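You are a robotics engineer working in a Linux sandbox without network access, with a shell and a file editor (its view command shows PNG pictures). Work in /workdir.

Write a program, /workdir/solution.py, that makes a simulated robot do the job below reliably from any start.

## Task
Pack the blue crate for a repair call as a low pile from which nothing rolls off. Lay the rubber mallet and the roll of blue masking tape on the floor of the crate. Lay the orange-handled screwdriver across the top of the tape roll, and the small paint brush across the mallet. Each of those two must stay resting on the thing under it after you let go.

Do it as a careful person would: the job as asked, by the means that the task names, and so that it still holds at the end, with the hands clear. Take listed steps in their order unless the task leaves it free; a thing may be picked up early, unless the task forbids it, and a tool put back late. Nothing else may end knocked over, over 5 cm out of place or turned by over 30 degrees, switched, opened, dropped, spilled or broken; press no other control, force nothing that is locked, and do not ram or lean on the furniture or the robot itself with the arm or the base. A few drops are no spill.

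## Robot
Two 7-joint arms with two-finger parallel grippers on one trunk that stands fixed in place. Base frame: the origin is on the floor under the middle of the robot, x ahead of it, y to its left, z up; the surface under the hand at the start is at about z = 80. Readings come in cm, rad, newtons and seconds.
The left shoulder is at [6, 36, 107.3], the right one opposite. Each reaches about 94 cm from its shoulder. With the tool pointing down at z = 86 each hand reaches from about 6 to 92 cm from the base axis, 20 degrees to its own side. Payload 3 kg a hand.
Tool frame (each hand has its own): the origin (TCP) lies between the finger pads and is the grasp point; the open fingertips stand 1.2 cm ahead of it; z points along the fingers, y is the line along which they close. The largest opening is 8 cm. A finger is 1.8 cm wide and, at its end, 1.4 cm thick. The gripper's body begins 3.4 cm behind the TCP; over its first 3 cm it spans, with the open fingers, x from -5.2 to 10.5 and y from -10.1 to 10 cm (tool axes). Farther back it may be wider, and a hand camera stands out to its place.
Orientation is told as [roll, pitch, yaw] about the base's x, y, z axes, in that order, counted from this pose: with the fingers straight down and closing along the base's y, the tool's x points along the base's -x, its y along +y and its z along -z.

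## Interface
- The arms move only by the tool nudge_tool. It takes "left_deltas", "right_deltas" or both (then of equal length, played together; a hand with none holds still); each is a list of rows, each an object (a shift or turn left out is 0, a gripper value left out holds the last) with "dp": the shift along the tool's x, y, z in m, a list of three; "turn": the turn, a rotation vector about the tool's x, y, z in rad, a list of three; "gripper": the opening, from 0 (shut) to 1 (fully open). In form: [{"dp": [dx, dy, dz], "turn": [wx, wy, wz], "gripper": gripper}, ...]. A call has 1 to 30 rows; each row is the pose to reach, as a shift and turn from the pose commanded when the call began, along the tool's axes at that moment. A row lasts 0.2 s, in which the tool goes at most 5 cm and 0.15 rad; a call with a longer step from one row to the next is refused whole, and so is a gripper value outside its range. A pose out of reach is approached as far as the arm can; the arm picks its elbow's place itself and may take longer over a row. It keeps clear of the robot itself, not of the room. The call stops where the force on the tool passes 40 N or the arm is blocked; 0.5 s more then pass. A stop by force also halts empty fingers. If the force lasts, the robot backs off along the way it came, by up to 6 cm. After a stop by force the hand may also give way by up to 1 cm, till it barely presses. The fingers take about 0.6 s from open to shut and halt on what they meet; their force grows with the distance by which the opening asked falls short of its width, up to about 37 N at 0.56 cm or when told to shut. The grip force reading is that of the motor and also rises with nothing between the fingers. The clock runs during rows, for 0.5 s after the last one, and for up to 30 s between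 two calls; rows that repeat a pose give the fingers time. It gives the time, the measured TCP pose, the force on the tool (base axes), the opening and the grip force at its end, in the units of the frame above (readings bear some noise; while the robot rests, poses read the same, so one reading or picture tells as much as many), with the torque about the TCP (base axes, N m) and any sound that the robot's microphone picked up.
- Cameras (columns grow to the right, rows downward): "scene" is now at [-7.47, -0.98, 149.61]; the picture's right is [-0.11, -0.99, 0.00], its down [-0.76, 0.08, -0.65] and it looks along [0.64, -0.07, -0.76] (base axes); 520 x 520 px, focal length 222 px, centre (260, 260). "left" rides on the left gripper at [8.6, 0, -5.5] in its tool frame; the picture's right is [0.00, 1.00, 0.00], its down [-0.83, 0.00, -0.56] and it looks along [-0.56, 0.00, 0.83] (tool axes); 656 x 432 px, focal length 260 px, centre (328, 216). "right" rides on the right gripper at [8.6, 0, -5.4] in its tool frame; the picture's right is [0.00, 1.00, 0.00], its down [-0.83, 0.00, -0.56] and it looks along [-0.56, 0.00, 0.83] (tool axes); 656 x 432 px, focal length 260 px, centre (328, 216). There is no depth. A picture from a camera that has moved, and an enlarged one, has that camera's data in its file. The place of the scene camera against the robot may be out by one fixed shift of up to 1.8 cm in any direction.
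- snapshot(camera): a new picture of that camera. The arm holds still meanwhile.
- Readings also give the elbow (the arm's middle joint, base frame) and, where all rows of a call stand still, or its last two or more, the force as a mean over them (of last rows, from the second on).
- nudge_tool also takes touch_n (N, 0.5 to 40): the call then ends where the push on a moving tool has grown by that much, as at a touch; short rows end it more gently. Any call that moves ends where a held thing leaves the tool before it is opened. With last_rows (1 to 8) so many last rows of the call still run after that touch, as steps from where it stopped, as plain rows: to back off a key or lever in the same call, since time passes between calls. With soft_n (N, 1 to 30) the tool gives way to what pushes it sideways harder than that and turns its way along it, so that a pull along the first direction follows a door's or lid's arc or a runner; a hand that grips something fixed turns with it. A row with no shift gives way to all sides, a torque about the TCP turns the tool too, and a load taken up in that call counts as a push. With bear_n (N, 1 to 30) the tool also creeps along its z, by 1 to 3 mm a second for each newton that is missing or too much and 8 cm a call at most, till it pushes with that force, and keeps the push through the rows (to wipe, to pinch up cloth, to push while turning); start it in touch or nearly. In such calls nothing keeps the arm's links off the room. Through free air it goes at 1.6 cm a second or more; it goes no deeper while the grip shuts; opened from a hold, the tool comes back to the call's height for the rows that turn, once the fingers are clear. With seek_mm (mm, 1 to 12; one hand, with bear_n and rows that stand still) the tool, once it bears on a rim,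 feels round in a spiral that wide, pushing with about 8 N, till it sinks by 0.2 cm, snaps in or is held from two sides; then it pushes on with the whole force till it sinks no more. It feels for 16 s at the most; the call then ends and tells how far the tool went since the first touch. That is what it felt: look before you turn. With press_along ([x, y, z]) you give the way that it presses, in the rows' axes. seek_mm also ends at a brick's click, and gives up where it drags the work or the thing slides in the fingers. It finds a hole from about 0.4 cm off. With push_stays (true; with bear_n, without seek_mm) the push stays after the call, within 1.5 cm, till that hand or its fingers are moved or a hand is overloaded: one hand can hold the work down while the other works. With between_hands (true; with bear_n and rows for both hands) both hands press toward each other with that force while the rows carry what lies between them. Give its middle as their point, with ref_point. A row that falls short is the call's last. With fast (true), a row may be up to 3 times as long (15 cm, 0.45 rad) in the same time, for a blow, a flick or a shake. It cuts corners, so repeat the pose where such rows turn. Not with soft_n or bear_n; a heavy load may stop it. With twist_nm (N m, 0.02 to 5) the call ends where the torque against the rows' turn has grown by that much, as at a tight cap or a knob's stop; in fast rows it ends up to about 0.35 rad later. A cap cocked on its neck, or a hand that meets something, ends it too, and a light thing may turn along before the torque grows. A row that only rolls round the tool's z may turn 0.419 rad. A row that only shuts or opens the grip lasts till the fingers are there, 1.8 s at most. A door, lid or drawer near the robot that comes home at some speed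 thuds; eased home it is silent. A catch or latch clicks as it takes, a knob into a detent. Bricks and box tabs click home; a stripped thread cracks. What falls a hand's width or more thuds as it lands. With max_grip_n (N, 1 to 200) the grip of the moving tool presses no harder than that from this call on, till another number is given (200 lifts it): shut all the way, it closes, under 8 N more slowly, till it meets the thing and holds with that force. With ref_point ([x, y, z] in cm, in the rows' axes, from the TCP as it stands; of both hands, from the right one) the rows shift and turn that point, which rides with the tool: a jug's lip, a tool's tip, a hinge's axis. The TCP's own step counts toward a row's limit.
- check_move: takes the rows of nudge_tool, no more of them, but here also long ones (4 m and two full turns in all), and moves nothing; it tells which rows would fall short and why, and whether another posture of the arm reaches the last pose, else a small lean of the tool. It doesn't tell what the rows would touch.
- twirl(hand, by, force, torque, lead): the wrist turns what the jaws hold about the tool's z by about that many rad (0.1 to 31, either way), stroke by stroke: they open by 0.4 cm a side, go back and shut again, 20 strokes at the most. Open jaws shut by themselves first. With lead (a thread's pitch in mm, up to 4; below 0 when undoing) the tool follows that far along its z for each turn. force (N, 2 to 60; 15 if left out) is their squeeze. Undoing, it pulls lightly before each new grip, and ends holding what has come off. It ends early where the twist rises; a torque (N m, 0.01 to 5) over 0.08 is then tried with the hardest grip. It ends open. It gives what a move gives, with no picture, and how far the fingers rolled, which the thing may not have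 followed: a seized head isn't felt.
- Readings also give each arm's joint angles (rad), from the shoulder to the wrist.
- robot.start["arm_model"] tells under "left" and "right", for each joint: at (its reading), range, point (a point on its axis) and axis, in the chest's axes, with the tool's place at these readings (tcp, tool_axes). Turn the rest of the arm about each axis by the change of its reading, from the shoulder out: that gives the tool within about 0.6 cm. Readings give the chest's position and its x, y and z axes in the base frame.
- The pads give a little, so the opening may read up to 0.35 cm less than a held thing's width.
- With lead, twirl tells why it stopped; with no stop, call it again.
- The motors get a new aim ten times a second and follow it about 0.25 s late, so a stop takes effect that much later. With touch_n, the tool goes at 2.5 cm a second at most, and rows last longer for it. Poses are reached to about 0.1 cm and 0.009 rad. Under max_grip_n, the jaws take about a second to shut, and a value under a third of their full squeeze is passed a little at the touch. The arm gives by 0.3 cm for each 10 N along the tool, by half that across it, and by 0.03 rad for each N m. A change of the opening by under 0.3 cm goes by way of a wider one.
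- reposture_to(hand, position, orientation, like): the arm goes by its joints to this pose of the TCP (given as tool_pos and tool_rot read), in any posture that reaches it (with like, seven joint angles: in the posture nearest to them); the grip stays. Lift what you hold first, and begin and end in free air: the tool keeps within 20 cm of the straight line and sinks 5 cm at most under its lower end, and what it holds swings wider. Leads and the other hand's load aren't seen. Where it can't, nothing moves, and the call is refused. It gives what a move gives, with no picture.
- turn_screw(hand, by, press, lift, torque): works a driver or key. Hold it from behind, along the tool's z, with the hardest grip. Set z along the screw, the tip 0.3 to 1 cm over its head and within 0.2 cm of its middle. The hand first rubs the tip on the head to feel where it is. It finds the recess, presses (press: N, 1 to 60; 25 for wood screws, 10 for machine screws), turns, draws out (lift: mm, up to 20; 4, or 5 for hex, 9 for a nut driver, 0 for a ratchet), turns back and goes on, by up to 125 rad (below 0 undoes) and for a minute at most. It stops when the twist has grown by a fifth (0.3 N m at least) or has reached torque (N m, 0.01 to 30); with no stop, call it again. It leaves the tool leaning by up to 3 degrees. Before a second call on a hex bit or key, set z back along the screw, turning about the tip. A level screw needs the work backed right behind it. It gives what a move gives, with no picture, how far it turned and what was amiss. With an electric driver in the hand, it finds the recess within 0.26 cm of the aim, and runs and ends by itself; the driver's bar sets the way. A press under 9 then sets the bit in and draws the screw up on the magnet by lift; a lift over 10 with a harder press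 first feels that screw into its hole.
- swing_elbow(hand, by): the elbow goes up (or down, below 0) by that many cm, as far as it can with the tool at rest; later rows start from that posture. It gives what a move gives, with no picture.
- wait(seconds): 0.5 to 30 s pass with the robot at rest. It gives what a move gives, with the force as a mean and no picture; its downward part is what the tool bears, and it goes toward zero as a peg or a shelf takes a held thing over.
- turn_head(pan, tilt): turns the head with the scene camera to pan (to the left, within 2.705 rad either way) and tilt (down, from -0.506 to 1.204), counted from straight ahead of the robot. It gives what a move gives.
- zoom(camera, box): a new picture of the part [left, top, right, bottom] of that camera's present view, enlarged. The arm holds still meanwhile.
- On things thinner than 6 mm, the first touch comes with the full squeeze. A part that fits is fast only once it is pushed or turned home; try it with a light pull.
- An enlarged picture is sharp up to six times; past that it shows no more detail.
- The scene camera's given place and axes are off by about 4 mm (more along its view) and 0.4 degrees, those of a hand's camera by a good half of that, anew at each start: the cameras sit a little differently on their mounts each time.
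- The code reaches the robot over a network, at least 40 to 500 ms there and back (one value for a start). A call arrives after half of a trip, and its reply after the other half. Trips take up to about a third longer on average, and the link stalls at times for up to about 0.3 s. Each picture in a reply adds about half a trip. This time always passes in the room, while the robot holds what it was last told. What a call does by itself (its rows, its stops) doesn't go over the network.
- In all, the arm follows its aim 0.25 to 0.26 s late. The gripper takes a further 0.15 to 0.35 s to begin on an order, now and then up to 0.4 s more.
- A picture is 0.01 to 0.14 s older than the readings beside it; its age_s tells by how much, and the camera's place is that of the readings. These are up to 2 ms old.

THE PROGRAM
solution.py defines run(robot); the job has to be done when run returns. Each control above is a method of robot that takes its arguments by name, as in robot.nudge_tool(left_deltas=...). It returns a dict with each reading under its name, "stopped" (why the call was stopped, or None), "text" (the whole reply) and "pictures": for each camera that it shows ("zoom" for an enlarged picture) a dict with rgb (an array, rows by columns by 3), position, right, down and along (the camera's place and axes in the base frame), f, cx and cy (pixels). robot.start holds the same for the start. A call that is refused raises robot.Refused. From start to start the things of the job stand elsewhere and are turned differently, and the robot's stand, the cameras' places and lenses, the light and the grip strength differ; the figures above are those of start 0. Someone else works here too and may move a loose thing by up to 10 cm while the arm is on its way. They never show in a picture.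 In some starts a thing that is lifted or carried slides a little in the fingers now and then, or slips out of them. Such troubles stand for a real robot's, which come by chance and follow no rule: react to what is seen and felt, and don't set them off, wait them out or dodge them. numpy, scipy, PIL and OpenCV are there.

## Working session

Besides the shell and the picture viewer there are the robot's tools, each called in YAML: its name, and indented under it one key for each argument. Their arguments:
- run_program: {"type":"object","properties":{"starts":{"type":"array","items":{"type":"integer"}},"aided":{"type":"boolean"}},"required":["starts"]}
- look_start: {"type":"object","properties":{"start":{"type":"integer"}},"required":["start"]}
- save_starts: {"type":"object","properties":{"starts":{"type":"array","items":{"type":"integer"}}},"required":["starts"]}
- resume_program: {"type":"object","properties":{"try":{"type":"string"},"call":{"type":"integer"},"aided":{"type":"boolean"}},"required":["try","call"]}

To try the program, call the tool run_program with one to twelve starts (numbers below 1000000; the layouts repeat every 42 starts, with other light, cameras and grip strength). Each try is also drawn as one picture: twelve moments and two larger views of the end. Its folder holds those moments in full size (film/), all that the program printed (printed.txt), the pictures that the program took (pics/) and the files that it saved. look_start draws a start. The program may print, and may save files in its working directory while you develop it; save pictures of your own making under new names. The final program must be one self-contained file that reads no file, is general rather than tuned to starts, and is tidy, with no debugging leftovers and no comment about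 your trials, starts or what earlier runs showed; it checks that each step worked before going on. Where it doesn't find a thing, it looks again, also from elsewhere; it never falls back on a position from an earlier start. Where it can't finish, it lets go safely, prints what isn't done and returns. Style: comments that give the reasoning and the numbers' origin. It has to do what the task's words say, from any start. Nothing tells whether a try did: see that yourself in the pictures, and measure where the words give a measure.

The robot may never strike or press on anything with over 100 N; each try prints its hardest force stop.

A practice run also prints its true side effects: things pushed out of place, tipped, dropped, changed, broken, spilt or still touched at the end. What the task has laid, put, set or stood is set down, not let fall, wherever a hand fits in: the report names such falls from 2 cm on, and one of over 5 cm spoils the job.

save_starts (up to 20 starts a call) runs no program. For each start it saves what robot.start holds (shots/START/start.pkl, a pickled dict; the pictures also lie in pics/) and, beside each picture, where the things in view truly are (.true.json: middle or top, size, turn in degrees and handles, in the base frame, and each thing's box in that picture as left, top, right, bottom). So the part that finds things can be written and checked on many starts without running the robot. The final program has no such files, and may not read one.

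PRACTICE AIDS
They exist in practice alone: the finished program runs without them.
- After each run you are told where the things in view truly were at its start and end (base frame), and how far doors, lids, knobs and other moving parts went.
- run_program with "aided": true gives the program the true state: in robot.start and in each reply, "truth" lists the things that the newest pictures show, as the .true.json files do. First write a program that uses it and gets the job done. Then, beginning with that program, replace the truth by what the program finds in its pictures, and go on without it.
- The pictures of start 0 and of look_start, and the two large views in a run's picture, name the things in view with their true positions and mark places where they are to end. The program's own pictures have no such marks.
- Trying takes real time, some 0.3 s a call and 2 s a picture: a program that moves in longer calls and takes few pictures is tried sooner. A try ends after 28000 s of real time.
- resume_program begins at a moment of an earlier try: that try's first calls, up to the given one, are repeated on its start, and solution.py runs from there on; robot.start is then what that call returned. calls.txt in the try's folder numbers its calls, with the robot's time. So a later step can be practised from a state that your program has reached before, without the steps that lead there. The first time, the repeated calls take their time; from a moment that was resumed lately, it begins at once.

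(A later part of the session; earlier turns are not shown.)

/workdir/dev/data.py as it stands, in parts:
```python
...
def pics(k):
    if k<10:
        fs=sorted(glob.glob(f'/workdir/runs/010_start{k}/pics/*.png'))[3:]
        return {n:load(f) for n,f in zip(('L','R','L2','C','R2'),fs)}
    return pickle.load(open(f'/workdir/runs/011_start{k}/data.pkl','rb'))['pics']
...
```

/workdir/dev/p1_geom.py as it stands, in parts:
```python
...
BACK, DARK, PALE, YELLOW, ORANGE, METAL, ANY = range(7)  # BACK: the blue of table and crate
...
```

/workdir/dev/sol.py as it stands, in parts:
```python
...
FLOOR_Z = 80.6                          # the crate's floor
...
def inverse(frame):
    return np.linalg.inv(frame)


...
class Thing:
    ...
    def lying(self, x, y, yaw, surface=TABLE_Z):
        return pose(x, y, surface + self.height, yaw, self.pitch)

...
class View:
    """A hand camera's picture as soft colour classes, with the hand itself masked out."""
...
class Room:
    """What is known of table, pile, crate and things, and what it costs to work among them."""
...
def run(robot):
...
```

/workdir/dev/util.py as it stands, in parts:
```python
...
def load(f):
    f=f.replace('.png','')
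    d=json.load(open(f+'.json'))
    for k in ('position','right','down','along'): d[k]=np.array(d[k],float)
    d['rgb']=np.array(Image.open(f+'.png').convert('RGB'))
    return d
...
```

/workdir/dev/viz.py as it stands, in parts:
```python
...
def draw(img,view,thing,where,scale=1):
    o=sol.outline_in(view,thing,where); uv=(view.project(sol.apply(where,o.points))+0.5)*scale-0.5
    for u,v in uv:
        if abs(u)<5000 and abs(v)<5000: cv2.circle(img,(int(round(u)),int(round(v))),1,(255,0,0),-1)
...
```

```bash
cd /workdir/runs/012_start11 && cat log.txt | cut -c1-220 | head -190; ls | head -30
```

```text
[9 14s]  crate (71.15,-5.71,80.60 y70.0 p-0.0 r0.0) ERR s0.05 l0.18 y0.0 tz87.5 tilt0
[9 14s]  see mallet True q0.74/1.00 n9 (82.67,26.73,82.14 y-179.7 p-2.8 r-0.1) ERR s-0.07 l-0.43 y0.3 tz82.9 tilt0
[9 14s]  see tape True q0.98/1.00 n9 (68.18,39.83,81.29 y-78.5 p0.4 r0.7) ERR s-0.43 l-0.01 y0.0 tz81.2 tilt0
[9 14s]  see screwdriver True q0.65/1.00 n9 (85.59,-43.65,81.33 y42.0 p2.2 r0.0) ERR s0.04 l-0.24 y0.0 tz81.5 tilt0
[9 14s]  see brush True q0.88/1.00 n9 (62.23,-46.46,80.61 y170.5 p0.3 r0.4) ERR s-0.53 l-0.03 y0.5 tz80.6 tilt0
[9 14s] ADVANCE mallet
[10 30s] PICK mallet left c1.4 o5.0 tilt7 (76.49,26.69,82.73 y-179.7 p0.3 r6.8) at [6.2 0.  0.3] stop None
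[14 40s]  see mallet True q0.90/0.72 n1 (82.39,25.97,82.23 y-179.8 p-2.2 r-0.2) ERR s0.21 l0.33 y0.2 tz82.9 tilt0
[14 40s]  crate (70.61,-5.73,80.60 y70.0 p-0.0 r0.0) 
[17 46s]  see mallet True q0.74/0.70 n4 (77.10,24.81,82.19 y-179.8 p-2.5 r-0.2) ERR s0.50 l0.29 y0.2 tz82.9 tilt0
[17 46s] SETBACK the mallet lies elsewhere now
[19 51s] ADVANCE mallet
[19 51s] PICK mallet left c5.8 o8.0 tilt15 (69.56,26.86,82.58 y-179.7 p-13.2 r6.5) at [7.5 0.  0.3] stop None
[22 55s]  see mallet True q0.90/0.57 n1 (77.40,24.72,82.19 y-179.6 p-2.3 r-0.1) ERR s0.20 l0.38 y0.4 tz82.9 tilt0
[22 55s]  crate (70.74,-5.67,80.60 y70.5 p-0.0 r0.0) ERR s0.15 l-0.22 y0.5 tz87.5 tilt0
[25 62s]  see mallet True q0.68/0.55 n4 (77.38,24.90,82.20 y-179.3 p-3.1 r-0.0) ERR s0.22 l0.20 y0.7 tz82.9 tilt0
[28 68s]  gripped 2.35 (-7.60,-0.07,0.85 y-1.3 p10.5 r-6.8)
[29 70s]    stop stopped in row 7 (left hand): the held thing left the tool; the commanded pose is now the measured one [69.72, 26.91, 85.59] [0.2, 0.3, -0.5]
[29 70s] SETBACK the mallet slipped out of the fingers
[31 75s] ADVANCE mallet
[31 75s] FIND mallet
[40 100s]  see mallet True q0.81/0.80 n10 (77.40,27.33,82.21 y-177.4 p-2.6 r-0.1) ERR s0.09 l-0.43 y0.6 tz82.9 tilt0
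[40 100s] PICK mallet left c2.0 o5.0 tilt15 (69.92,26.99,82.85 y-177.4 p-13.2 r6.6) at [7.5 0.  0.3] stop None
[44 110s]  see mallet True q0.89/0.58 n1 (77.32,26.56,82.21 y-177.6 p-2.2 r-0.1) ERR s0.19 l0.34 y0.4 tz82.9 tilt0
[44 110s]  crate (70.74,-5.67,80.60 y70.5 p-0.0 r0.0) ERR s0.15 l-0.22 y0.5 tz87.5 tilt0
[47 117s]  see mallet True q0.69/0.49 n1 (77.29,26.64,82.20 y-177.7 p-2.9 r-0.2) ERR s0.22 l0.26 y0.3 tz82.9 tilt0
[50 124s]  gripped 2.37 (-7.56,0.13,1.19 y-1.5 p10.8 r-6.9)
[53 128s]  held mallet (-5.98,0.37,0.87 y-1.2 p13.1 r-6.9) open2.36 ERR s1.79 l0.22 y1.0 tz99.6 tilt0
[55 134s]  crate (70.95,-6.27,80.60 y70.5 p-0.0 r0.0) ERR s0.65 l0.18 y0.5 tz87.5 tilt0
[55 134s]  held mallet (-6.12,0.35,0.78 y-1.3 p12.3 r-7.0) open2.36 ERR s1.65 l0.22 y-0.2 tz110.5 tilt3
[57 136s]  held mallet (-6.30,0.37,0.78 y-1.4 p12.2 r-7.0) open2.36 ERR s1.55 l0.22 y0.1 tz99.3 tilt2
[60 144s]  held mallet (-6.45,0.36,0.79 y-1.3 p11.8 r-7.0) open2.36 ERR s1.41 l0.20 y0.2 tz86.1 tilt2
[62 148s]    stop  [70.17, -12.67, 83.44] [0.0, 0.7, -3.0]
[62 148s]  down (74.59,-7.99,82.80 y-130.7 p-3.1 r0.0) dz-0.22
[69 159s]  crate (71.32,-5.56,80.60 y70.0 p-0.0 r0.0) ERR s-0.15 l0.28 y0.0 tz87.5 tilt0
[69 159s]  see mallet True q0.70/0.79 n1 (75.32,-6.82,82.69 y-130.0 p-3.6 r-0.1) ERR s0.08 l0.09 y-0.0 tz83.5 tilt0
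[69 159s] ADVANCE tape
[69 159s] PICK tape left c0.5 o4.4 tilt1 (70.27,35.62,81.57 y-153.5 p0.8 r-0.2) at [0.  4.7 0.3] stop None
[72 166s]  see tape True q1.00/1.00 n1 (68.28,39.04,81.27 y-79.9 p-0.1 r-0.1) ERR s0.36 l0.07 y0.0 tz81.2 tilt0
[72 166s]  crate (71.58,-6.29,80.60 y69.5 p-0.0 r0.0) 
[75 173s]  see tape True q0.99/0.85 n1 (68.21,39.09,81.26 y-79.0 p-0.1 r-0.1) ERR s0.31 l-0.00 y0.0 tz81.2 tilt0
[78 179s]  gripped 1.78 (0.05,-4.78,-0.23 y0.1 p-0.1 r-0.1)
[81 184s]  held tape (0.42,-4.67,-0.33 y0.1 p-3.6 r0.1) open1.78 ERR s0.10 l-0.34 y0.0 tz99.3 tilt0
[83 188s]  crate (70.53,-6.23,80.60 y70.0 p-0.0 r0.0) ERR s0.75 l-0.22 y0.0 tz87.5 tilt0
[83 188s]  held tape (0.35,-4.63,-0.36 y0.0 p-2.8 r0.1) open1.78 ERR s0.12 l-0.27 y0.0 tz110.2 tilt3
[85 191s]  held tape (0.35,-4.62,-0.36 y0.0 p-1.9 r-0.1) open1.78 ERR s0.17 l-0.25 y0.0 tz99.2 tilt2
[88 198s]  held tape (0.35,-4.59,-0.38 y0.0 p-1.8 r-0.1) open1.78 ERR s0.12 l-0.24 y0.0 tz84.4 tilt1
[90 202s]    stop  [69.75, -2.32, 82.22] [0.6, 0.3, -0.6]
[90 202s]  down (70.92,2.14,81.85 y160.0 p-0.0 r0.0) dz-0.03
[97 216s]  crate (71.22,-5.52,80.60 y70.0 p-0.0 r0.0) ERR s-0.15 l0.18 y0.0 tz87.5 tilt0
[97 216s]  see tape True q1.00/1.00 n4 (71.48,2.42,81.88 y-119.9 p0.6 r0.2) ERR s-0.36 l-0.08 y0.0 tz81.8 tilt0
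[97 216s] ADVANCE screwdriver
[98 223s] PICK screwdriver right c0.8 o5.9 tilt8 (81.88,-46.95,81.89 y41.7 p6.8 r-4.6) at [-5.  -0.   0.4] stop None
[101 228s]  see screwdriver True q0.83/1.00 n1 (85.60,-43.33,81.29 y41.3 p2.8 r-0.0) ERR s0.27 l-0.01 y-0.7 tz81.5 tilt0
[101 228s]  crate (71.28,-5.65,80.60 y70.0 p-0.0 r0.0) 
[104 236s]  see screwdriver True q0.89/1.00 n1 (85.45,-43.49,81.33 y41.0 p4.0 r-0.0) ERR s0.05 l-0.03 y-1.0 tz81.5 tilt0
[107 241s]  gripped 3.2 (4.89,0.01,0.04 y0.1 p-4.5 r-0.3)
[110 246s]  held screwdriver (4.68,-0.03,-0.02 y0.3 p-2.1 r-0.3) open3.19 ERR s-0.24 l-0.04 y0.1 tz99.1 tilt3
[112 252s]  crate (70.83,-6.02,80.60 y70.5 p-0.0 r0.0) ERR s0.46 l-0.02 y0.5 tz87.5 tilt0
[112 252s]  held screwdriver (4.71,-0.05,-0.03 y0.3 p-1.3 r-0.3) open3.19 ERR s-0.23 l-0.09 y-0.3 tz110.3 tilt1
[114 255s]  held screwdriver (4.69,-0.02,0.00 y0.3 p-1.9 r-0.3) open3.19 ERR s-0.23 l-0.03 y-1.0 tz99.3 tilt2
[114 255s]  below tape (71.11,1.97,81.88 y-119.9 p0.6 r0.2) ERR s0.22 l-0.06 y0.0 tz81.8 tilt0
[117 262s]  held screwdriver (4.69,0.00,0.01 y0.3 p-1.8 r-0.3) open3.19 ERR s-0.14 l-0.04 y-1.0 tz86.5 tilt2
[117 262s]  below tape (71.11,2.02,81.88 y-119.9 p0.6 r0.2) ERR s0.19 l-0.09 y0.0 tz81.8 tilt0
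[119 265s]    stop  [72.65, 2.79, 84.95] [0.4, -0.5, 0.7]
[119 265s]  down (68.52,0.53,84.04 y-150.0 p4.0 r-9.1) dz0.45
[127 280s]  crate (71.32,-5.24,80.60 y70.5 p-0.0 r0.0) ERR s-0.44 l0.18 y0.5 tz87.5 tilt0
[127 280s]  see screwdriver True q0.66/1.00 n5 (68.43,0.32,84.29 y-149.6 p9.5 r-8.8) ERR s-0.12 l0.05 y-0.6 tz84.0 tilt4
[127 280s] ADVANCE brush
[127 280s] PICK brush right c1.7 o6.1 tilt1 (59.76,-46.04,81.48 y170.5 p0.3 r0.4) at [2.5 0.  0.9] stop None
[130 288s]  see brush True q0.84/1.00 n1 (61.71,-46.40,80.63 y169.7 p-0.6 r0.0) ERR s-0.01 l-0.00 y-0.3 tz80.6 tilt0
[130 288s]  crate (71.32,-5.24,80.60 y70.5 p-0.0 r0.0) ERR s-0.44 l0.18 y0.5 tz87.5 tilt0
[133 295s]  see brush True q0.88/0.97 n1 (61.59,-46.35,80.63 y169.6 p0.2 r-0.0) ERR s0.12 l-0.03 y-0.4 tz80.6 tilt0
[136 301s]  gripped 3.47 (-2.75,0.01,-0.75 y0.3 p0.2 r0.1)
[139 306s]  held brush (-2.70,-0.02,-0.66 y0.2 p2.0 r0.1) open3.47 ERR s0.23 l0.01 y0.5 tz98.5 tilt1
[142 314s]  crate (71.36,-6.00,80.60 y70.0 p-0.0 r0.0) ERR s0.26 l0.48 y0.0 tz87.5 tilt0
[142 314s]  held brush (-2.76,0.04,-0.62 y-0.1 p1.6 r0.1) open3.47 ERR s0.21 l-0.02 y-0.3 tz109.5 tilt3
[144 317s]  held brush (-2.78,-0.06,-0.64 y-0.0 p-1.5 r0.1) open3.47 ERR s0.06 l0.01 y-0.1 tz98.6 tilt6
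[144 317s]  below mallet (75.36,-6.97,82.68 y-130.3 p-3.0 r-0.1) ERR s0.16 l0.22 y-0.3 tz83.5 tilt0
[147 324s]  held brush (-2.85,-0.07,-0.69 y0.0 p-1.2 r0.0) open3.47 ERR s0.06 l-0.06 y-0.5 tz86.6 tilt3
[147 324s]  below mallet (75.29,-7.13,82.68 y-130.4 p-3.1 r-0.0) ERR s0.34 l0.27 y-0.4 tz83.5 tilt0
[149 328s]    stop  [74.52, -11.48, 85.32] [-0.3, -0.2, 0.6]
[149 328s]  down (72.37,-9.77,84.64 y-40.4 p0.1 r-3.0) dz0.06
[150 328s]  below mallet (75.32,-7.15,82.66 y-130.2 p-3.2 r-0.0) ERR s0.33 l0.30 y-0.2 tz83.5 tilt0
[150 328s]  crossing [0.7  3.91] true [0.37 4.23] (72.26,-9.68,84.64 y-40.4 p-0.7 r-3.1)
[153 332s]    stop  [74.62, -11.62, 85.39] [-0.6, 0.5, -0.1]
[153 332s]  down (72.40,-9.80,84.64 y-40.4 p-0.7 r-3.1) dz0.07
[154 332s]  below mallet (75.30,-7.16,82.65 y-130.1 p-3.2 r0.0) ERR s0.35 l0.30 y-0.1 tz83.5 tilt0
[154 332s]  crossing [0.6  3.95] true [0.23 4.24] (72.31,-9.79,84.64 y-40.4 p-1.0 r-3.2)
[157 336s]    stop  [74.78, -11.73, 85.35] [1.0, 0.5, 2.0]
[157 336s]  down (72.37,-9.84,84.65 y-40.4 p-1.0 r-3.2) dz-0.04
[158 336s]  below mallet (75.29,-7.15,82.63 y-130.0 p-3.2 r0.0) ERR s0.35 l0.28 y-0.0 tz83.5 tilt0
[158 336s]  crossing [0.42 3.94] true [0.09 4.25] (72.44,-9.89,84.65 y-40.6 p-1.1 r-3.2)
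[161 340s]    stop  [74.73, -11.56, 85.34] [-0.7, 0.3, 0.7]
[161 340s]  down (72.36,-9.83,84.64 y-40.6 p-1.1 r-3.2) dz-0.01
[168 351s]  crate (71.41,-5.28,80.60 y70.5 p-0.0 r0.0) ERR s-0.44 l0.27 y0.5 tz87.5 tilt0
[168 351s]  see brush True q0.68/0.99 n5 (72.42,-9.62,85.29 y-40.5 p14.6 r-4.8) ERR s-0.25 l0.02 y0.5 tz84.3 tilt12
[168 351s] INSPECT
[172 358s]  crate (71.41,-5.28,80.60 y70.5 p-0.0 r0.0) ERR s-0.44 l0.27 y0.5 tz87.5 tilt0
[172 358s]  see mallet True q0.71/0.90 n4 (75.37,-6.74,82.81 y-129.8 p-0.6 r-0.0) ERR s-0.01 l0.08 y0.2 tz83.5 tilt0
[172 358s]  see tape True q0.83/1.00 n1 (71.38,2.21,81.94 y-119.8 p0.4 r-0.0) ERR s-0.14 l-0.02 y0.0 tz81.8 tilt0
[172 358s]  see screwdriver True q0.64/1.00 n5 (68.43,0.24,84.49 y-149.1 p6.6 r-9.2) ERR s-0.16 l0.17 y-0.1 tz84.0 tilt4
[172 358s]  see brush True q0.70/1.00 n5 (72.49,-9.60,85.25 y-39.7 p16.7 r-2.3) ERR s-0.21 l0.08 y1.3 tz84.3 tilt12
[172 358s] ADVANCE brush
[172 358s] PICK brush right c2.0 o6.1 tilt4 (74.54,-11.26,85.35 y-39.1 p2.9 r-2.3) at [2.5 0.  0.8] stop None
[175 365s]  see brush True q0.66/1.00 n5 (72.55,-9.74,85.26 y-40.6 p16.0 r-3.3) ERR s-0.07 l0.01 y0.4 tz84.3 tilt12
[175 365s]  crate (71.42,-5.81,80.60 y70.0 p-0.0 r0.0) ERR s0.06 l0.47 y0.0 tz87.5 tilt0
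[178 371s]  see brush True q0.67/0.94 n5 (72.45,-9.66,85.00 y-40.9 p14.1 r-4.3) ERR s-0.21 l0.01 y0.1 tz84.3 tilt12
[181 377s]  gripped 3.43 (-2.47,0.05,-0.23 y0.2 p13.9 r-0.3)
[184 382s]  held brush (-2.26,-0.08,-0.50 y-0.0 p11.3 r-0.4) open3.43 ERR s-0.00 l0.02 y0.0 tz98.6 tilt12
[186 383s]  crate (71.32,-6.10,80.60 y70.0 p-0.0 r0.0) ERR s0.36 l0.47 y0.0 tz87.5 tilt0
[186 383s]  held brush (-2.31,-0.05,-0.59 y-0.0 p10.3 r-0.5) open3.43 ERR s-0.20 l-0.03 y0.3 tz109.1 tilt6
[188 386s]  held brush (-2.18,-0.06,-0.65 y-0.2 p9.8 r-0.5) open3.43 ERR s-0.08 l-0.05 y0.0 tz98.1 tilt5
[188 386s]  below mallet (75.20,-7.09,82.82 y-129.6 p-1.1 r0.1) ERR s0.36 l0.17 y0.4 tz83.5 tilt0
[191 392s]  held brush (-2.10,-0.02,-0.69 y-0.2 p10.6 r-0.5) open3.43 ERR s0.08 l-0.05 y0.6 tz86.8 tilt5
[191 392s]  below mallet (75.13,-7.15,82.82 y-128.9 p-1.9 r0.3) ERR s0.46 l0.16 y1.1 tz83.5 tilt0
[193 396s]    stop  [73.8, -11.07, 85.83] [-0.5, 0.3, 1.6]
[193 396s]  down (72.23,-9.91,84.65 y-38.9 p-0.1 r-1.1) dz0.12
[194 396s]  below mallet (75.24,-7.31,82.82 y-129.1 p-2.2 r0.3) ERR s0.51 l0.35 y0.9 tz83.5 tilt0
[194 396s]  crossing [0.72 3.88] true [0.31 4.3 ] (72.24,-9.87,84.65 y-39.1 p-0.7 r-1.0)
[197 400s]    stop  [73.9, -11.19, 85.84] [-0.3, -0.5, 0.4]
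[197 400s]  down (72.39,-10.00,84.65 y-39.1 p-0.7 r-1.0) dz0.01
[198 400s]  below mallet (75.23,-7.26,82.81 y-129.4 p-2.4 r0.4) ERR s0.47 l0.31 y0.6 tz83.5 tilt0
[198 400s]  crossing [0.55 3.95] true [0.1  4.39] (72.30,-9.97,84.65 y-39.0 p-0.9 r-1.1)
[205 411s]  crate (71.40,-5.28,80.60 y70.5 p-0.0 r0.0) ERR s-0.44 l0.26 y0.5 tz87.5 tilt0
[205 411s]  see brush True q0.53/0.98 n5 (72.56,-9.97,85.36 y-41.7 p28.7 r-0.1) ERR s-0.76 l0.02 y1.3 tz84.3 tilt27
[205 411s] ADVANCE brush
[205 411s] PICK brush right c3.5 o6.1 tilt8 (74.50,-11.70,84.90 y-41.6 p8.1 r-0.1) at [2.5 0.  0.8] stop None
[208 416s]  see brush True q0.54/1.00 n5 (78.44,-3.41,81.19 y48.2 p0.5 r0.1) ERR s-0.93 l8.82 y91.2 tz84.3 tilt27
[208 416s] SETBACK the brush lies elsewhere now
[208 416s] ADVANCE brush
[208 416s] STROKE brush right c7.6 (80.66,-0.49,83.12 y-1.3 p-7.7 r19.0) (76.34,-4.80,83.12 y-1.3 p-7.7 r19.0)
[211 421s]  see brush True q0.56/0.99 n5 (78.62,-3.30,81.19 y47.9 p0.5 r0.2) ERR s-0.88 l9.03 y90.9 tz84.3 tilt27
[211 421s]  crate (71.46,-5.40,80.60 y70.0 p-0.0 r0.0) ERR s-0.34 l0.36 y0.0 tz87.5 tilt0
[214 428s]  see brush True q0.72/0.83 n5 (77.78,-5.25,81.20 y48.0 p0.1 r0.0) ERR s-0.16 l7.03 y91.0 tz84.3 tilt27
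[216 433s]    stop  [79.97, -2.17, 84.87] [0.2, -0.6, -0.5]
[217 437s]  ended (75.81,-6.46,85.14 y-1.2 p-7.9 r19.1)
[223 445s]  crate (70.64,-6.17,80.60 y69.5 p-0.0 r0.0) ERR s-0.50 l0.39 y-0.5 tz87.5 tilt0
[223 445s]  see brush True q0.47/1.00 n5 (77.27,-4.59,81.19 y46.7 p0.2 r0.1) ERR s-1.01 l8.48 y90.7 tz84.2 tilt26
[223 445s] ADVANCE brush
[223 445s] STROKE brush right c8.3 (78.16,-3.17,83.05 y-1.3 p-7.7 r19.0) (75.97,-5.36,83.05 y-1.3 p-7.7 r19.0)
[226 450s]  see brush True q0.58/1.00 n5 (77.49,-4.60,81.10 y47.1 p1.3 r5.4) ERR s-0.85 l8.63 y91.1 tz84.2 tilt26
[226 450s]  crate (70.60,-6.26,80.60 y69.5 p-0.0 r0.0) ERR s-0.40 l0.39 y-0.5 tz87.5 tilt0
[229 456s]  see brush True q0.71/0.91 n2 (76.63,-6.04,81.72 y42.6 p8.8 r1.1) ERR s-0.46 l7.00 y86.6 tz84.2 tilt26
[231 460s]    stop  [77.57, -4.56, 85.02] [0.1, 0.3, 0.6]
[232 463s]  ended (75.44,-6.54,85.18 y-5.0 p-8.0 r18.8)
[238 472s]  crate (70.03,-6.36,80.60 y69.5 p-0.0 r0.0) ERR s-0.52 l0.16 y-0.5 tz87.5 tilt0
[238 472s]  see brush True q0.48/1.00 n5 (77.27,-4.42,81.19 y46.9 p0.2 r0.1) ERR s-1.05 l9.11 y90.9 tz84.2 tilt26
[238 472s] ADVANCE mallet
[239 477s] PICK mallet left c2.7 o5.0 tilt19 (70.49,-13.04,83.42 y-129.5 p-13.0 r13.8) at [7.5 0.  0.3] stop None
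[242 485s]  see mallet True q0.70/0.62 n1 (73.97,-8.37,82.88 y-130.8 p-2.1 r-0.0) ERR s0.24 l0.29 y0.2 tz83.5 tilt0
[242 485s]  crate (69.93,-7.18,80.60 y69.0 p-0.0 r0.0) ERR s0.28 l0.35 y-1.0 tz87.5 tilt0
[245 492s]  see mallet False q0.45/0.51 n4 (73.82,-8.47,82.68 y-130.8 p-3.4 r0.0) ERR s0.41 l0.25 y0.2 tz83.5 tilt0
[245 492s] SETBACK the mallet is not where it was
[247 496s] ADVANCE mallet
[247 496s] FIND mallet
[251 508s]  see mallet True q0.76/0.95 n4 (74.12,-7.99,82.08 y-130.5 p-1.5 r2.0) ERR s-0.15 l0.16 y0.5 tz83.5 tilt0
[251 508s] ADVANCE brush
[251 508s] STROKE brush right c7.2 (78.16,-2.99,83.05 y-1.3 p-7.7 r19.0) (73.74,-7.14,82.91 y-0.6 p-5.5 r13.3)
[254 514s]  see brush True q0.58/1.00 n5 (77.12,-4.90,81.06 y46.7 p2.3 r4.7) ERR s-0.82 l8.66 y90.7 tz84.2 tilt26
[254 514s]  crate (70.18,-6.53,80.60 y69.5 p-0.0 r0.0) ERR s-0.42 l0.35 y-0.5 tz87.5 tilt0
[257 520s]  see brush True q0.76/0.93 n2 (76.61,-5.95,81.77 y41.8 p9.2 r0.1) ERR s-0.46 l7.54 y85.8 tz84.2 tilt26
[259 524s]    stop  [77.76, -4.55, 85.08] [-0.6, 0.2, 0.7]
[260 529s]  ended (72.88,-8.23,85.16 y-5.6 p-5.7 r13.3)
[266 537s]  crate (69.50,-6.91,80.60 y69.5 p-0.0 r0.0) ERR s-0.41 l0.27 y0.5 tz87.5 tilt0
[266 537s]  see brush True q0.48/1.00 n5 (76.65,-4.86,81.19 y47.1 p0.3 r0.1) ERR s-1.26 l9.11 y92.1 tz84.2 tilt26
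[266 537s] ADVANCE brush
[266 537s] STROKE brush right c7.9 (77.54,-3.44,83.05 y-1.3 p-7.7 r19.0) (75.35,-5.63,83.05 y-1.3 p-7.7 r19.0)
[269 542s]  see brush True q0.59/1.00 n5 (76.17,-5.84,81.03 y45.9 p5.1 r4.5) ERR s-0.92 l8.08 y90.9 tz84.2 tilt26
[269 542s]  crate (69.56,-7.04,80.60 y69.5 p-0.0 r0.0) ERR s-0.31 l0.37 y0.5 tz87.5 tilt0
[272 548s]  see brush True q0.69/1.00 n5 (76.36,-5.66,82.33 y28.1 p28.6 r-5.7) ERR s-0.91 l8.35 y73.1 tz84.2 tilt26
[272 548s] SETBACK the brush lies elsewhere now
[274 553s] ADVANCE brush
[274 553s] PICK brush right c9.3 o4.6 tilt6 (72.64,-7.53,85.56 y31.1 p1.2 r-5.7) at [-5.2  0.   0.8] stop (58.00,-35.50,80.60 y88.1 p-0.0 r0.0)
[277 558s]  see brush True q0.61/1.00 n5 (75.91,-5.61,82.00 y40.9 p32.1 r5.6) ERR s-1.26 l8.06 y85.9 tz84.2 tilt26
[277 558s] SETBACK the brush lies elsewhere now
[277 558s] ADVANCE brush
[277 558s] PICK brush right c12.8 o8.0 tilt13 (71.60,-6.46,85.70 y38.5 p11.6 r5.6) at [-5.2  0.   0.9] stop (66.00,-39.50,80.60 y70.9 p-0.0 r0.0)
[280 562s]  see brush True q0.62/1.00 n5 (75.96,-5.45,81.93 y45.0 p16.5 r11.9) ERR s-1.33 l8.21 y90.0 tz84.2 tilt26
[280 562s]  crate (69.44,-6.79,80.60 y69.5 p-0.0 r0.0) ERR s-0.51 l0.17 y0.5 tz87.5 tilt0
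[283 567s]  see brush True q0.60/1.00 n5 (75.72,-5.94,82.23 y42.9 p23.5 r11.6) ERR s-1.16 l7.69 y87.9 tz84.2 tilt26
[287 576s] SETBACK the fingers missed the brush
[289 580s] ADVANCE brush
[289 580s] PICK brush right c12.3 o8.0 tilt12 (71.21,-7.31,85.52 y37.1 p-3.4 r11.6) at [-5.2 -0.   0.8] stop (66.00,-39.50,80.60 y72.9 p-0.0 r0.0)
[292 582s]  see brush True q0.61/1.00 n5 (75.59,-5.99,82.21 y43.8 p23.5 r15.4) ERR s-1.21 l7.56 y88.8 tz84.2 tilt26
[292 582s]  crate (69.81,-6.93,80.60 y69.5 p-0.0 r0.0) ERR s-0.51 l0.57 y0.5 tz87.5 tilt0
[295 588s]  see brush True q0.55/1.00 n5 (85.48,4.89,81.20 y-130.7 p0.0 r0.0) ERR s-1.92 l22.26 y-85.7 tz84.2 tilt26
[295 588s] SETBACK the brush lies elsewhere now
[297 592s] ADVANCE brush
[297 592s] SETBACK the brush lies where neither hand can get at it
calls.txt
film
film.png
log.txt
pics
pics.pkl
printed.txt
solution.py
```

```bash
cd /workdir/dev && cat viz.py data.py util.py | head -150; ls ../runs/012_start11/pics | head -80 | tr '\n' ' '; cat t3.py
```

```text
import numpy as np,cv2
import sol
def draw(img,view,thing,where,scale=1):
    o=sol.outline_in(view,thing,where); uv=(view.project(sol.apply(where,o.points))+0.5)*scale-0.5
    for u,v in uv:
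        if abs(u)<5000 and abs(v)<5000: cv2.circle(img,(int(round(u)),int(round(v))),1,(255,0,0),-1)
def drawcrate(img,view,c):
    for e in(sol.RIM_OUTER,sol.RIM_INNER):
        P=[(x,s*e[1],14.4) for s in(-1,1) for x in np.arange(-e[0],e[0],1.)]+[(s*e[0],y,14.4) for s in(-1,1) for y in np.arange(-e[1],e[1],1.)]
        for u,v in view.project(sol.apply(c,P)):
            if abs(u)<5000 and abs(v)<5000: cv2.circle(img,(int(round(u)),int(round(v))),1,(255,255,0),-1)
def top(room,tools=(),extra=(),S=4):
    im=np.full((130*S//1,90*S,3),255,np.uint8)
    f=lambda p:(int((p[0]-35)*S),int((60-p[1])*S))
    cv2.rectangle(im,f((room.near,room.left)),f((130,room.right)),(200,220,255),-1)
    cv2.rectangle(im,f((room.pile_front,room.left)),f((130,room.pile_end)),(120,120,120),-1)
    cv2.polylines(im,[np.array([f(p) for p in sol.apply(room.crate,[(20,15,0),(-20,15,0),(-20,-15,0),(20,-15,0)])])],True,(0,0,200),3)
    for t,p,c in [(t,t.pose,(200,100,0)) for t in room.things]+[(t,p,(0,160,0)) for t,p in extra]:
        for a,b,r,_ in sol.bars_at(t.bars,p): cv2.line(im,f(a),f(b),c,max(1,int(2*r*S)))
    for s in(1,-1):
        for R in(80,90): cv2.circle(im,f((6,36*s)),R*S,(180,180,180),1)
    for T in tools:
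        for p in sol.apply(T,np.r_[sol.HAND[:,:3],sol.finger_points(4.0)]): cv2.circle(im,f(p),1,(255,0,0),-1)
    return im
import pickle,json,glob,numpy as np,sys
sys.path.insert(0,'/workdir/dev')
from util import load
NAMES={'rubber mallet':'mallet','masking tape':'tape','cross screwdriver':'screwdriver','paint brush':'brush','blue crate':'crate'}
def truth(k):
    T={}
    for f in glob.glob(f'/workdir/shots/{k}/pics/*.true.json'):
        for t in json.load(open(f))['things']:
            if t['name'] in NAMES:
                if 'centre' in t: T[NAMES[t['name']]]=t
                elif 'top' in t: T.setdefault('crate',dict(centre=t['top'],yaw=t['yaw']))
    if k==7: T['crate']=dict(centre=[81.0,-15.8,87.5],yaw=82)
    return T
def pics(k):
    if k<10:
        fs=sorted(glob.glob(f'/workdir/runs/010_start{k}/pics/*.png'))[3:]
        return {n:load(f) for n,f in zip(('L','R','L2','C','R2'),fs)}
    return pickle.load(open(f'/workdir/runs/011_start{k}/data.pkl','rb'))['pics']
def toolpose(p):
    # tool pose from an unzoomed hand picture
    r,d,a=(np.array(p[k],float) for k in('right','down','along'))
    C=np.array([[0,1,0],[-0.8274,0,-0.5616],[-0.5616,0,0.8274]])
    R=np.array([r,d,a]).T@C
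    M=np.eye(4);M[:3,:3]=R;M[:3,3]=np.array(p['position'])-R@[8.55,0,-5.5];return M
import json,numpy as np,cv2
from PIL import Image
def load(f):
    f=f.replace('.png','')
    d=json.load(open(f+'.json'))
    for k in ('position','right','down','along'): d[k]=np.array(d[k],float)
    d['rgb']=np.array(Image.open(f+'.png').convert('RGB'))
    return d
def proj(p,P):
    q=np.asarray(P,float)-p['position']; z=q@p['along']
    return np.stack([p['cx']+p['f']*(q@p['right'])/z, p['cy']+p['f']*(q@p['down'])/z],-1)
def rect(p,c,yaw,L,W,res,zf,off=0.5):
    a=np.radians(yaw); u=np.arange(-L,L+1e-6,res); v=np.arange(W,-W-1e-6,-res)
    U,V=np.meshgrid(u,v)
    P=np.stack([c[0]+U*np.cos(a)-V*np.sin(a),c[1]+U*np.sin(a)+V*np.cos(a),zf(U) if callable(zf) else zf+0*U],-1)
    m=(proj(p,P)-off).astype(np.float32)
    return cv2.remap(p['rgb'],m[...,0],m[...,1],cv2.INTER_LINEAR)
def grid(im,L,W,res):
    im=im.copy()
    for k in range(int(-L),int(L)+1):
        x=int(round((k+L)/res)); cv2.line(im,(x,0),(x,12),(255,255,0),1); cv2.putText(im,str(k),(x-6,26),0,0.4,(255,255,255),1)
        for j in range(int(-W),int(W)+1):
            cv2.circle(im,(x,int(round((W-j)/res))),1,(255,0,0),-1)
    return im
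000_left.json 000_left.png 000_right.json 000_right.png 000_scene.json 000_scene.png 003_left.json 003_left.png 007_right.json 007_right.png 011_right.json 011_right.png 018_left.json 018_left.png 022_left.json 022_left.png 028_left.json 028_left.png 032_left.json 032_left.png 047_right.json 047_right.png 053_left.json 053_left.png 058_left.json 058_left.png 062_left.json 062_left.png 069_left.json 069_left.png 072_left.json 072_left.png 074_left.json 074_left.png 078_left.json 078_left.png 086_left.json 086_left.png 088_left.json 088_left.png 092_left.json 092_left.png 095_left.json 095_left.png 103_left.json 103_left.png 105_left.json 105_left.png 107_left.json 107_left.png 111_left.json 111_left.png 119_left.json 119_left.png 121_left.json 121_left.png 126_right.json 126_right.png 130_right.json 130_right.png 136_right.json 136_right.png 139_right.json 139_right.png 141_right.json 141_right.png 144_right.json 144_right.png 152_right.json 152_right.png 155_right.json 155_right.png 159_right.json 159_right.png 162_right.json 162_right.png 169_right.json 169_right.png 172_right.json 172_right.png from data import *
from sol import *
import time
TB={0:(47,-55.5,38,100,-42),2:(47,-45.5,47.5,100,-31.5),6:(52,-55.5,38,105,-42),11:(47,-50.5,43,100,-36.5),14:(52,-50.5,43,105,-36.5)}
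for k,j in((10,6),(12,6),(17,14),(18,14)):TB[k]=TB[j]
def room_of(k):
    T=truth(k); r=Room(); r.near,r.right,r.left,r.pile_front,r.pile_end=TB.get(k,TB[0])
    r.crate=pose(*T['crate']['centre'][:2],FLOOR_Z,np.radians(T['crate']['yaw']))
    for t in r.things: t.pose=t.lying(*T[t.name]['centre'][:2],np.radians(T[t.name]['yaw']))
    return r
def simulate(r,verbose=False):
    m=best_mirror(r); floor=floor_plan(r,m); line=str(m); ok=True; log=[]
    for t in r.things:
        line+=' | '+t.name[:3]
        for it in range(8):
            goals,gc=goals_for(r,t,*floor); p=plan_move(r,t,goals,gc)
            if p is None: line+=' NONE'; ok=False; t.pose=goals[gc.argmin()]; break
            log.append((t,t.pose,p)); S='LR'[p.side<0]
            if isinstance(p,Stroke):
                d=(p.end[:3,3]-p.start[:3,3])*[1,1,0]; line+=f" stroke{S}({p.cost:.0f},{np.degrees(tilt_of(p.start)):.0f}d,z{p.start[2,3]:.1f},{d[0]:.0f},{d[1]:.0f})"; t.pose=shifted(t.pose,0.6*d)
            elif p.stop is not None:
                line+=f" {'lift' if p.firm else 'drag'}{S}({p.cost:.0f},{np.degrees(tilt_of(p.tool)):.0f}d{'*' if p.opening==8 else ''}->{p.stop[0,3]:.0f},{p.stop[1,3]:.0f},{np.degrees(yaw_of(p.stop)):.0f})"; t.pose=t.lying(*p.stop[:2,3],yaw_of(p.stop),r.surface(p.stop))
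            else:
                line+=f" {S}({p.cost:.0f},{np.degrees(tilt_of(p.tool)):.0f}d{'*' if p.opening==8 else ''})"
                g=r.places(p.side,t,goals,gc,(inverse(p.gripped)@p.tool)[None],p.width)
                if g[0][0]>=IMPOSSIBLE: line+='!'
                t.pose=g[2][0]; break
        else: ok=False; line+=' STUCK'
    return ok,line,log
if __name__=='__main__':
  for k in range(20):
    t0=time.time(); ok,line,_=simulate(room_of(k)); print(k,line,round(time.time()-t0,1),flush=True)
```

```bash
cd /workdir/dev && cat > rp.py <<'EOF'
# replay helpers: pictures of a run with their logged state
import pickle,glob,numpy as np,cv2,sys
sys.path.insert(0,'/workdir/dev')
from util import load
from sol import *
import viz
def shots(run):
    d=f'/workdir/runs/{run}' if not run.startswith('/') else run
    S=pickle.load(open(d+'/pics.pkl','rb'))
    fs=[f for f in sorted(glob.glob(d+'/pics/*.png')) if not f.split('/')[-1].startswith('000_')]
    assert len(fs)==len(S),(len(fs),len(S))
    for s,f in zip(S,fs): s['file']=f
    return {s['n']:s for s in S}
def view(s):
    p=load(s['file']); return View(p,s['tool'],s['opening']),p['rgb']
def over(s,items,scale=2,box=None,crate=None):
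    v,rgb=view(s); im=cv2.resize(rgb,None,fx=scale,fy=scale,interpolation=cv2.INTER_CUBIC)
    for t,p in items:
        if p is not None: viz.draw(im,v,t,p,scale)
    if box: im=im[box[1]*scale:box[3]*scale,box[0]*scale:box[2]*scale]
    return im
def save(ims,name='/workdir/dev/o.png',cols=2):
    h=max(i.shape[0] for i in ims); w=max(i.shape[1] for i in ims)
    rows=(len(ims)+cols-1)//cols; o=np.zeros((rows*h,cols*w,3),np.uint8)
    for k,i in enumerate(ims): o[k//cols*h:k//cols*h+i.shape[0],k%cols*w:k%cols*w+i.shape[1]]=i
    cv2.imwrite(name,o[...,::-1])
def tp(thing,t,z=None,pitch=None):
    P=thing.lying(*t['centre'][:2],np.radians(t['yaw']),FLOOR_Z if z is None else z)
    return P
EOF
python3 - <<'EOF'
import sys; sys.path.insert(0,'/workdir/dev')
from rp import *
S=shots('012_start11'); R=Room()
ims=[]
for n in (147,150):
    s=S[n]; print(s['truth']['brush'],s['truth']['mallet'])
    ims.append(over(s,[(R.mallet,tp(R.mallet,s['truth']['mallet'])),(R.brush,s['tool']@inverse(s['held']))],3,(128,100,528,400)))
save(ims,cols=1)
EOF
```

```text
{'name': 'paint brush', 'centre': [72.5, -9.6, 86.6], 'size': [15.4, 3.6, 1.2], 'yaw': -40.0, 'tilt': 3, 'foot_top_z': [85.6, 87.5], 'handles': [[69.1, -6.7, 86.3]]} {'name': 'rubber mallet', 'centre': [75.3, -6.7, 83.5], 'size': [31.9, 10.1, 5.8], 'yaw': -130.0, 'tilt': 0, 'foot_top_z': [80.6, 86.4], 'handles': [[81.7, 0.9, 82.1]]}
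{'name': 'paint brush', 'centre': [72.3, -9.7, 84.3], 'size': [15.4, 3.6, 1.2], 'yaw': -40.0, 'tilt': 4, 'foot_top_z': [83.3, 85.4], 'handles': [[68.8, -6.7, 84.0]]} {'name': 'rubber mallet', 'centre': [75.3, -6.7, 83.5], 'size': [31.9, 10.1, 5.8], 'yaw': -130.0, 'tilt': 0, 'foot_top_z': [80.6, 86.4], 'handles': [[81.7, 0.9, 82.1]]}
```

View /workdir/dev/o.png

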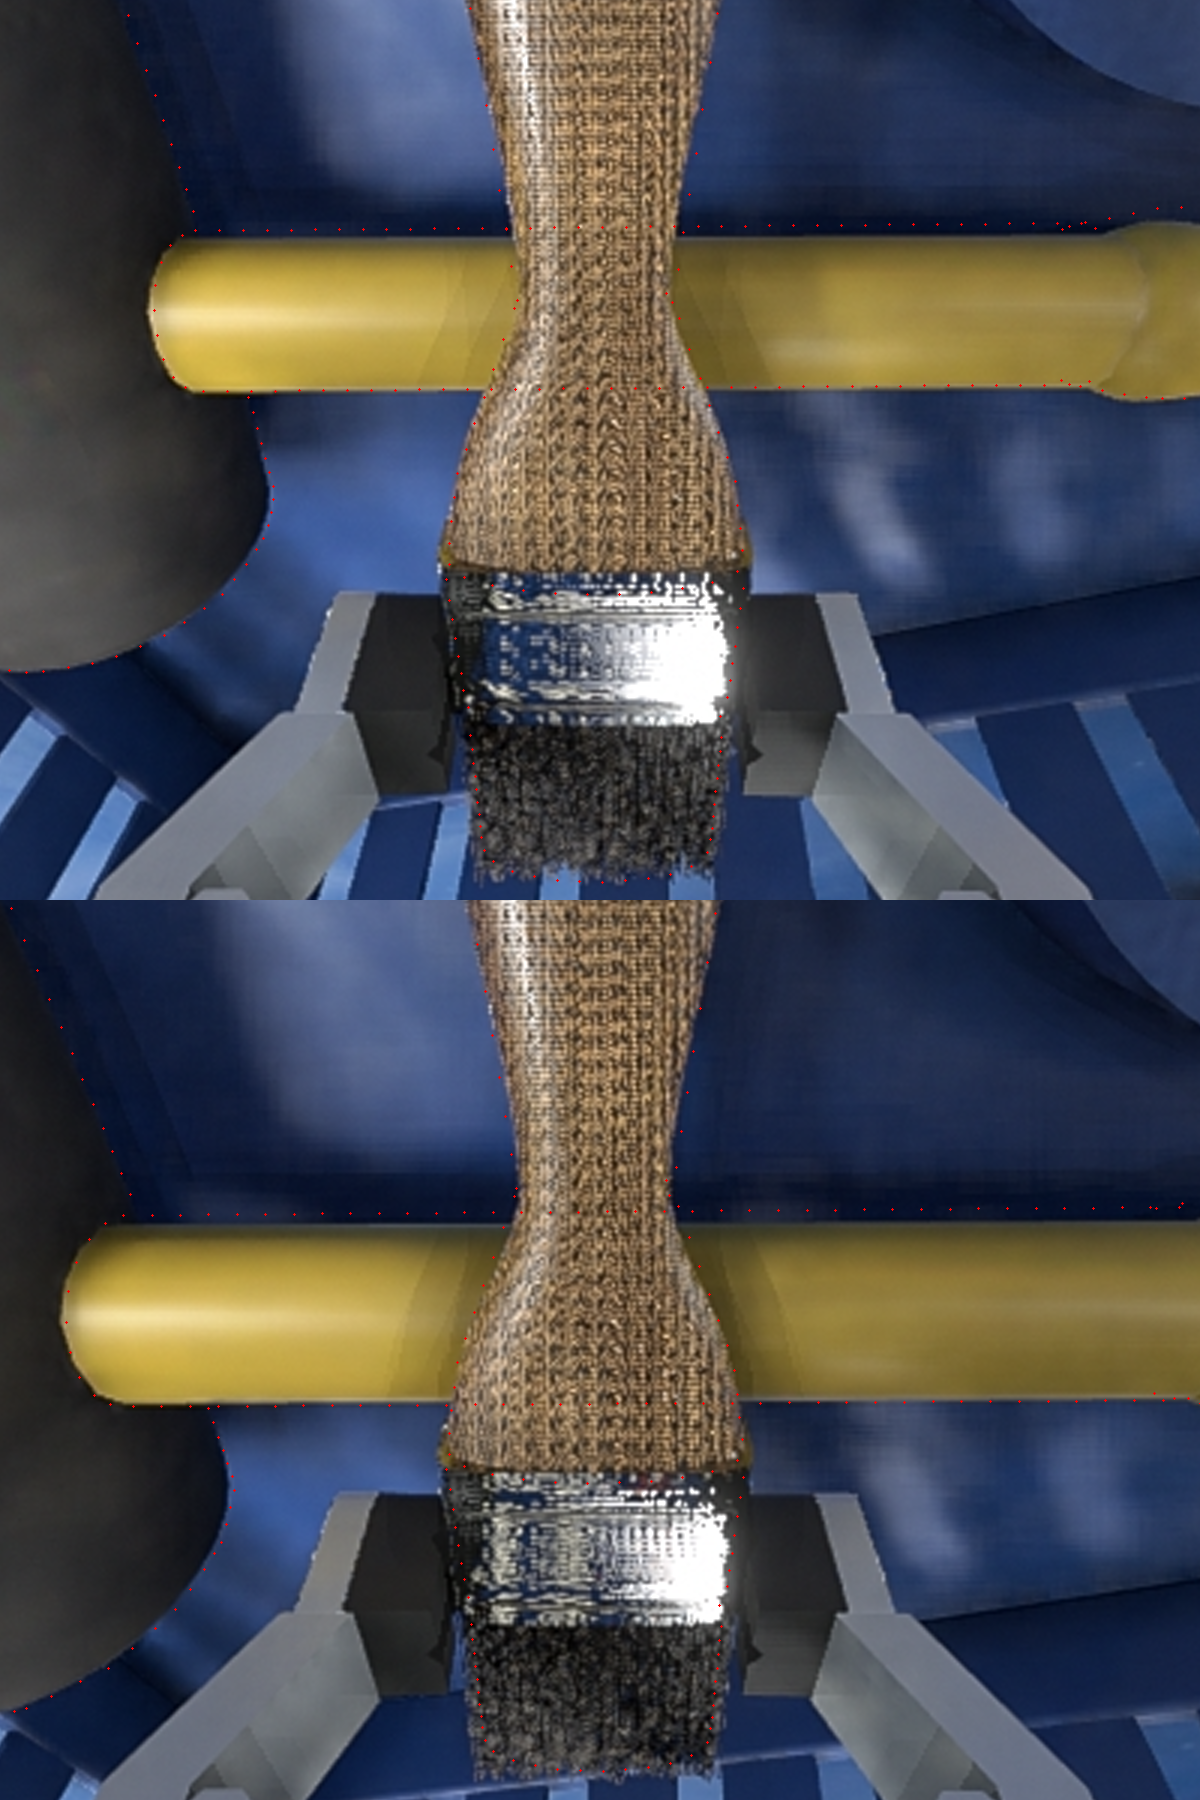

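```bash
cd /workdir && ls start0/pics pics; cat runs/012_start11/printed.txt | tail -30 | cut -c1-400; python3 -c "
import json
for t in json.load(open('shots/0/pics/000_scene.true.json'))['things']: print(t)
print([k for k in json.load(open('shots/0/pics/000_scene.true.json'))])"
```

```text
pics:

start0/pics:
000_left.json
000_left.png
000_right.json
000_right.png
000_scene.json
000_scene.png
Trying again: the mallet lies elsewhere now.
Trying again: the mallet slipped out of the fingers.
Trying again: the brush lies elsewhere now.
Trying again: the mallet is not where it was.
Trying again: the brush lies elsewhere now.
Trying again: the brush lies elsewhere now.
Trying again: the fingers missed the brush.
Trying again: the brush lies elsewhere now.
Trying again: the brush lies where neither hand can get at it.
Trying again: the brush lies elsewhere now.
Trying again: the brush lies where neither hand can get at it.
Trying again: the brush lies elsewhere now.
Not finished: too many setbacks with the brush. Not in place: brush.
{'name': 'rubber mallet', 'centre': [65.9, 20.0, 82.9], 'size': [31.9, 10.1, 5.8], 'yaw': -180.0, 'tilt': 0, 'foot_top_z': [80.0, 85.8], 'handles': [[75.9, 20.0, 81.5]], 'box': [176, 215, 204, 266]}
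{'name': 'blue crate', 'top': [62.2, -8.6, 80.6], 'size': [36.0, 26.0], 'yaw': 80.0}
{'name': 'masking tape', 'centre': [65.9, 32.0, 81.2], 'size': [11.2, 11.2, 2.5], 'yaw': 90.0, 'tilt': 0, 'foot_top_z': [80.0, 82.5], 'box': [152, 230, 180, 252]}
{'name': 'cross screwdriver', 'centre': [97.1, -46.9, 81.5], 'size': [20.4, 3.4, 3.1], 'yaw': 0.0, 'tilt': 0, 'foot_top_z': [80.0, 83.1], 'handles': [[91.5, -46.9, 81.5]]}
{'name': 'paint brush', 'centre': [59.4, -35.2, 80.6], 'size': [15.4, 3.6, 1.2], 'yaw': -172.0, 'tilt': 0, 'foot_top_z': [80.0, 81.2], 'handles': [[63.9, -34.5, 80.5]], 'box': [311, 229, 330, 254]}
{'name': 'blue crate', 'centre': [62.2, -8.6, 87.5], 'size': [40.0, 30.0, 15.0], 'yaw': 80.0, 'tilt': 0, 'foot_top_z': [80.0, 95.0], 'box': [200, 192, 313, 271]}
{'name': 'wound stator', 'centre': [104.4, 19.8, 93.5], 'size': [8.5, 8.5, 4.9], 'yaw': 180.0, 'tilt': 0, 'foot_top_z': [91.1, 96.0], 'box': [186, 162, 204, 177]}
{'name': 'wound stator', 'centre': [104.3, 15.4, 97.2], 'size': [8.5, 8.5, 4.9], 'yaw': -180.0, 'tilt': 0, 'foot_top_z': [94.8, 99.7], 'box': [194, 154, 212, 169]}
{'name': 'wound stator', 'centre': [104.4, 24.2, 89.8], 'size': [8.5, 8.5, 4.9], 'yaw': 90.0, 'tilt': 0, 'foot_top_z': [87.4, 92.3], 'box': [180, 170, 197, 184]}
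['time_s', 'things']
```

View /workdir/start0/pics/000_scene.png

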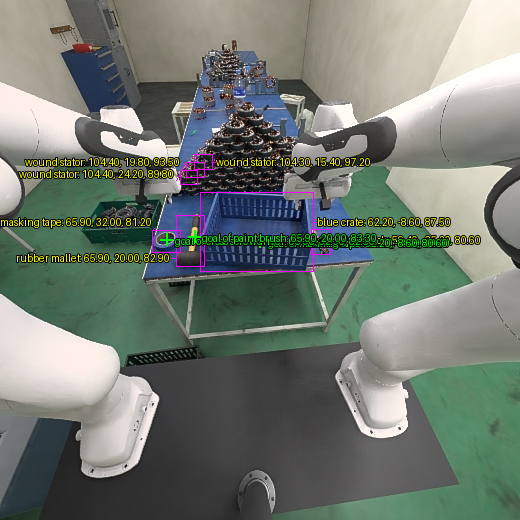

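```bash
cd /workdir/dev && python3 - <<'EOF'
from rp import *
S=shots('012_start11'); R=Room()
ims=[]
for n in (47,53):
    s=S[n]; print(s['truth']['mallet'])
    t=s['truth']['mallet']
    P=R.mallet.lying(*t['centre'][:2],np.radians(t['yaw']),t['centre'][2]-2.9)
    ims.append(over(s,[(R.mallet,P)],1))
    v,rgb=view(s); c=v.classes
    ims.append((np.dstack([c[YELLOW],c[DARK],c[BACK]])*v.open[...,None]*255).astype(np.uint8))
s=S[208]; v,rgb=view(s); ims.append(rgb); c=v.classes
ims.append((np.dstack([c[PALE],c[DARK],c[BACK]])*v.open[...,None]*255).astype(np.uint8))
save(ims,cols=2)
EOF
```

```text
{'name': 'rubber mallet', 'centre': [77.5, 26.9, 82.9], 'size': [31.9, 10.1, 5.8], 'yaw': -178.0, 'tilt': 0, 'foot_top_z': [80.0, 85.8], 'handles': [[87.5, 27.3, 81.5]]}
{'name': 'rubber mallet', 'centre': [77.6, 26.7, 99.6], 'size': [31.9, 10.1, 5.8], 'yaw': -178.0, 'tilt': 0, 'foot_top_z': [96.6, 102.5], 'handles': [[87.6, 27.1, 98.2]]}
```

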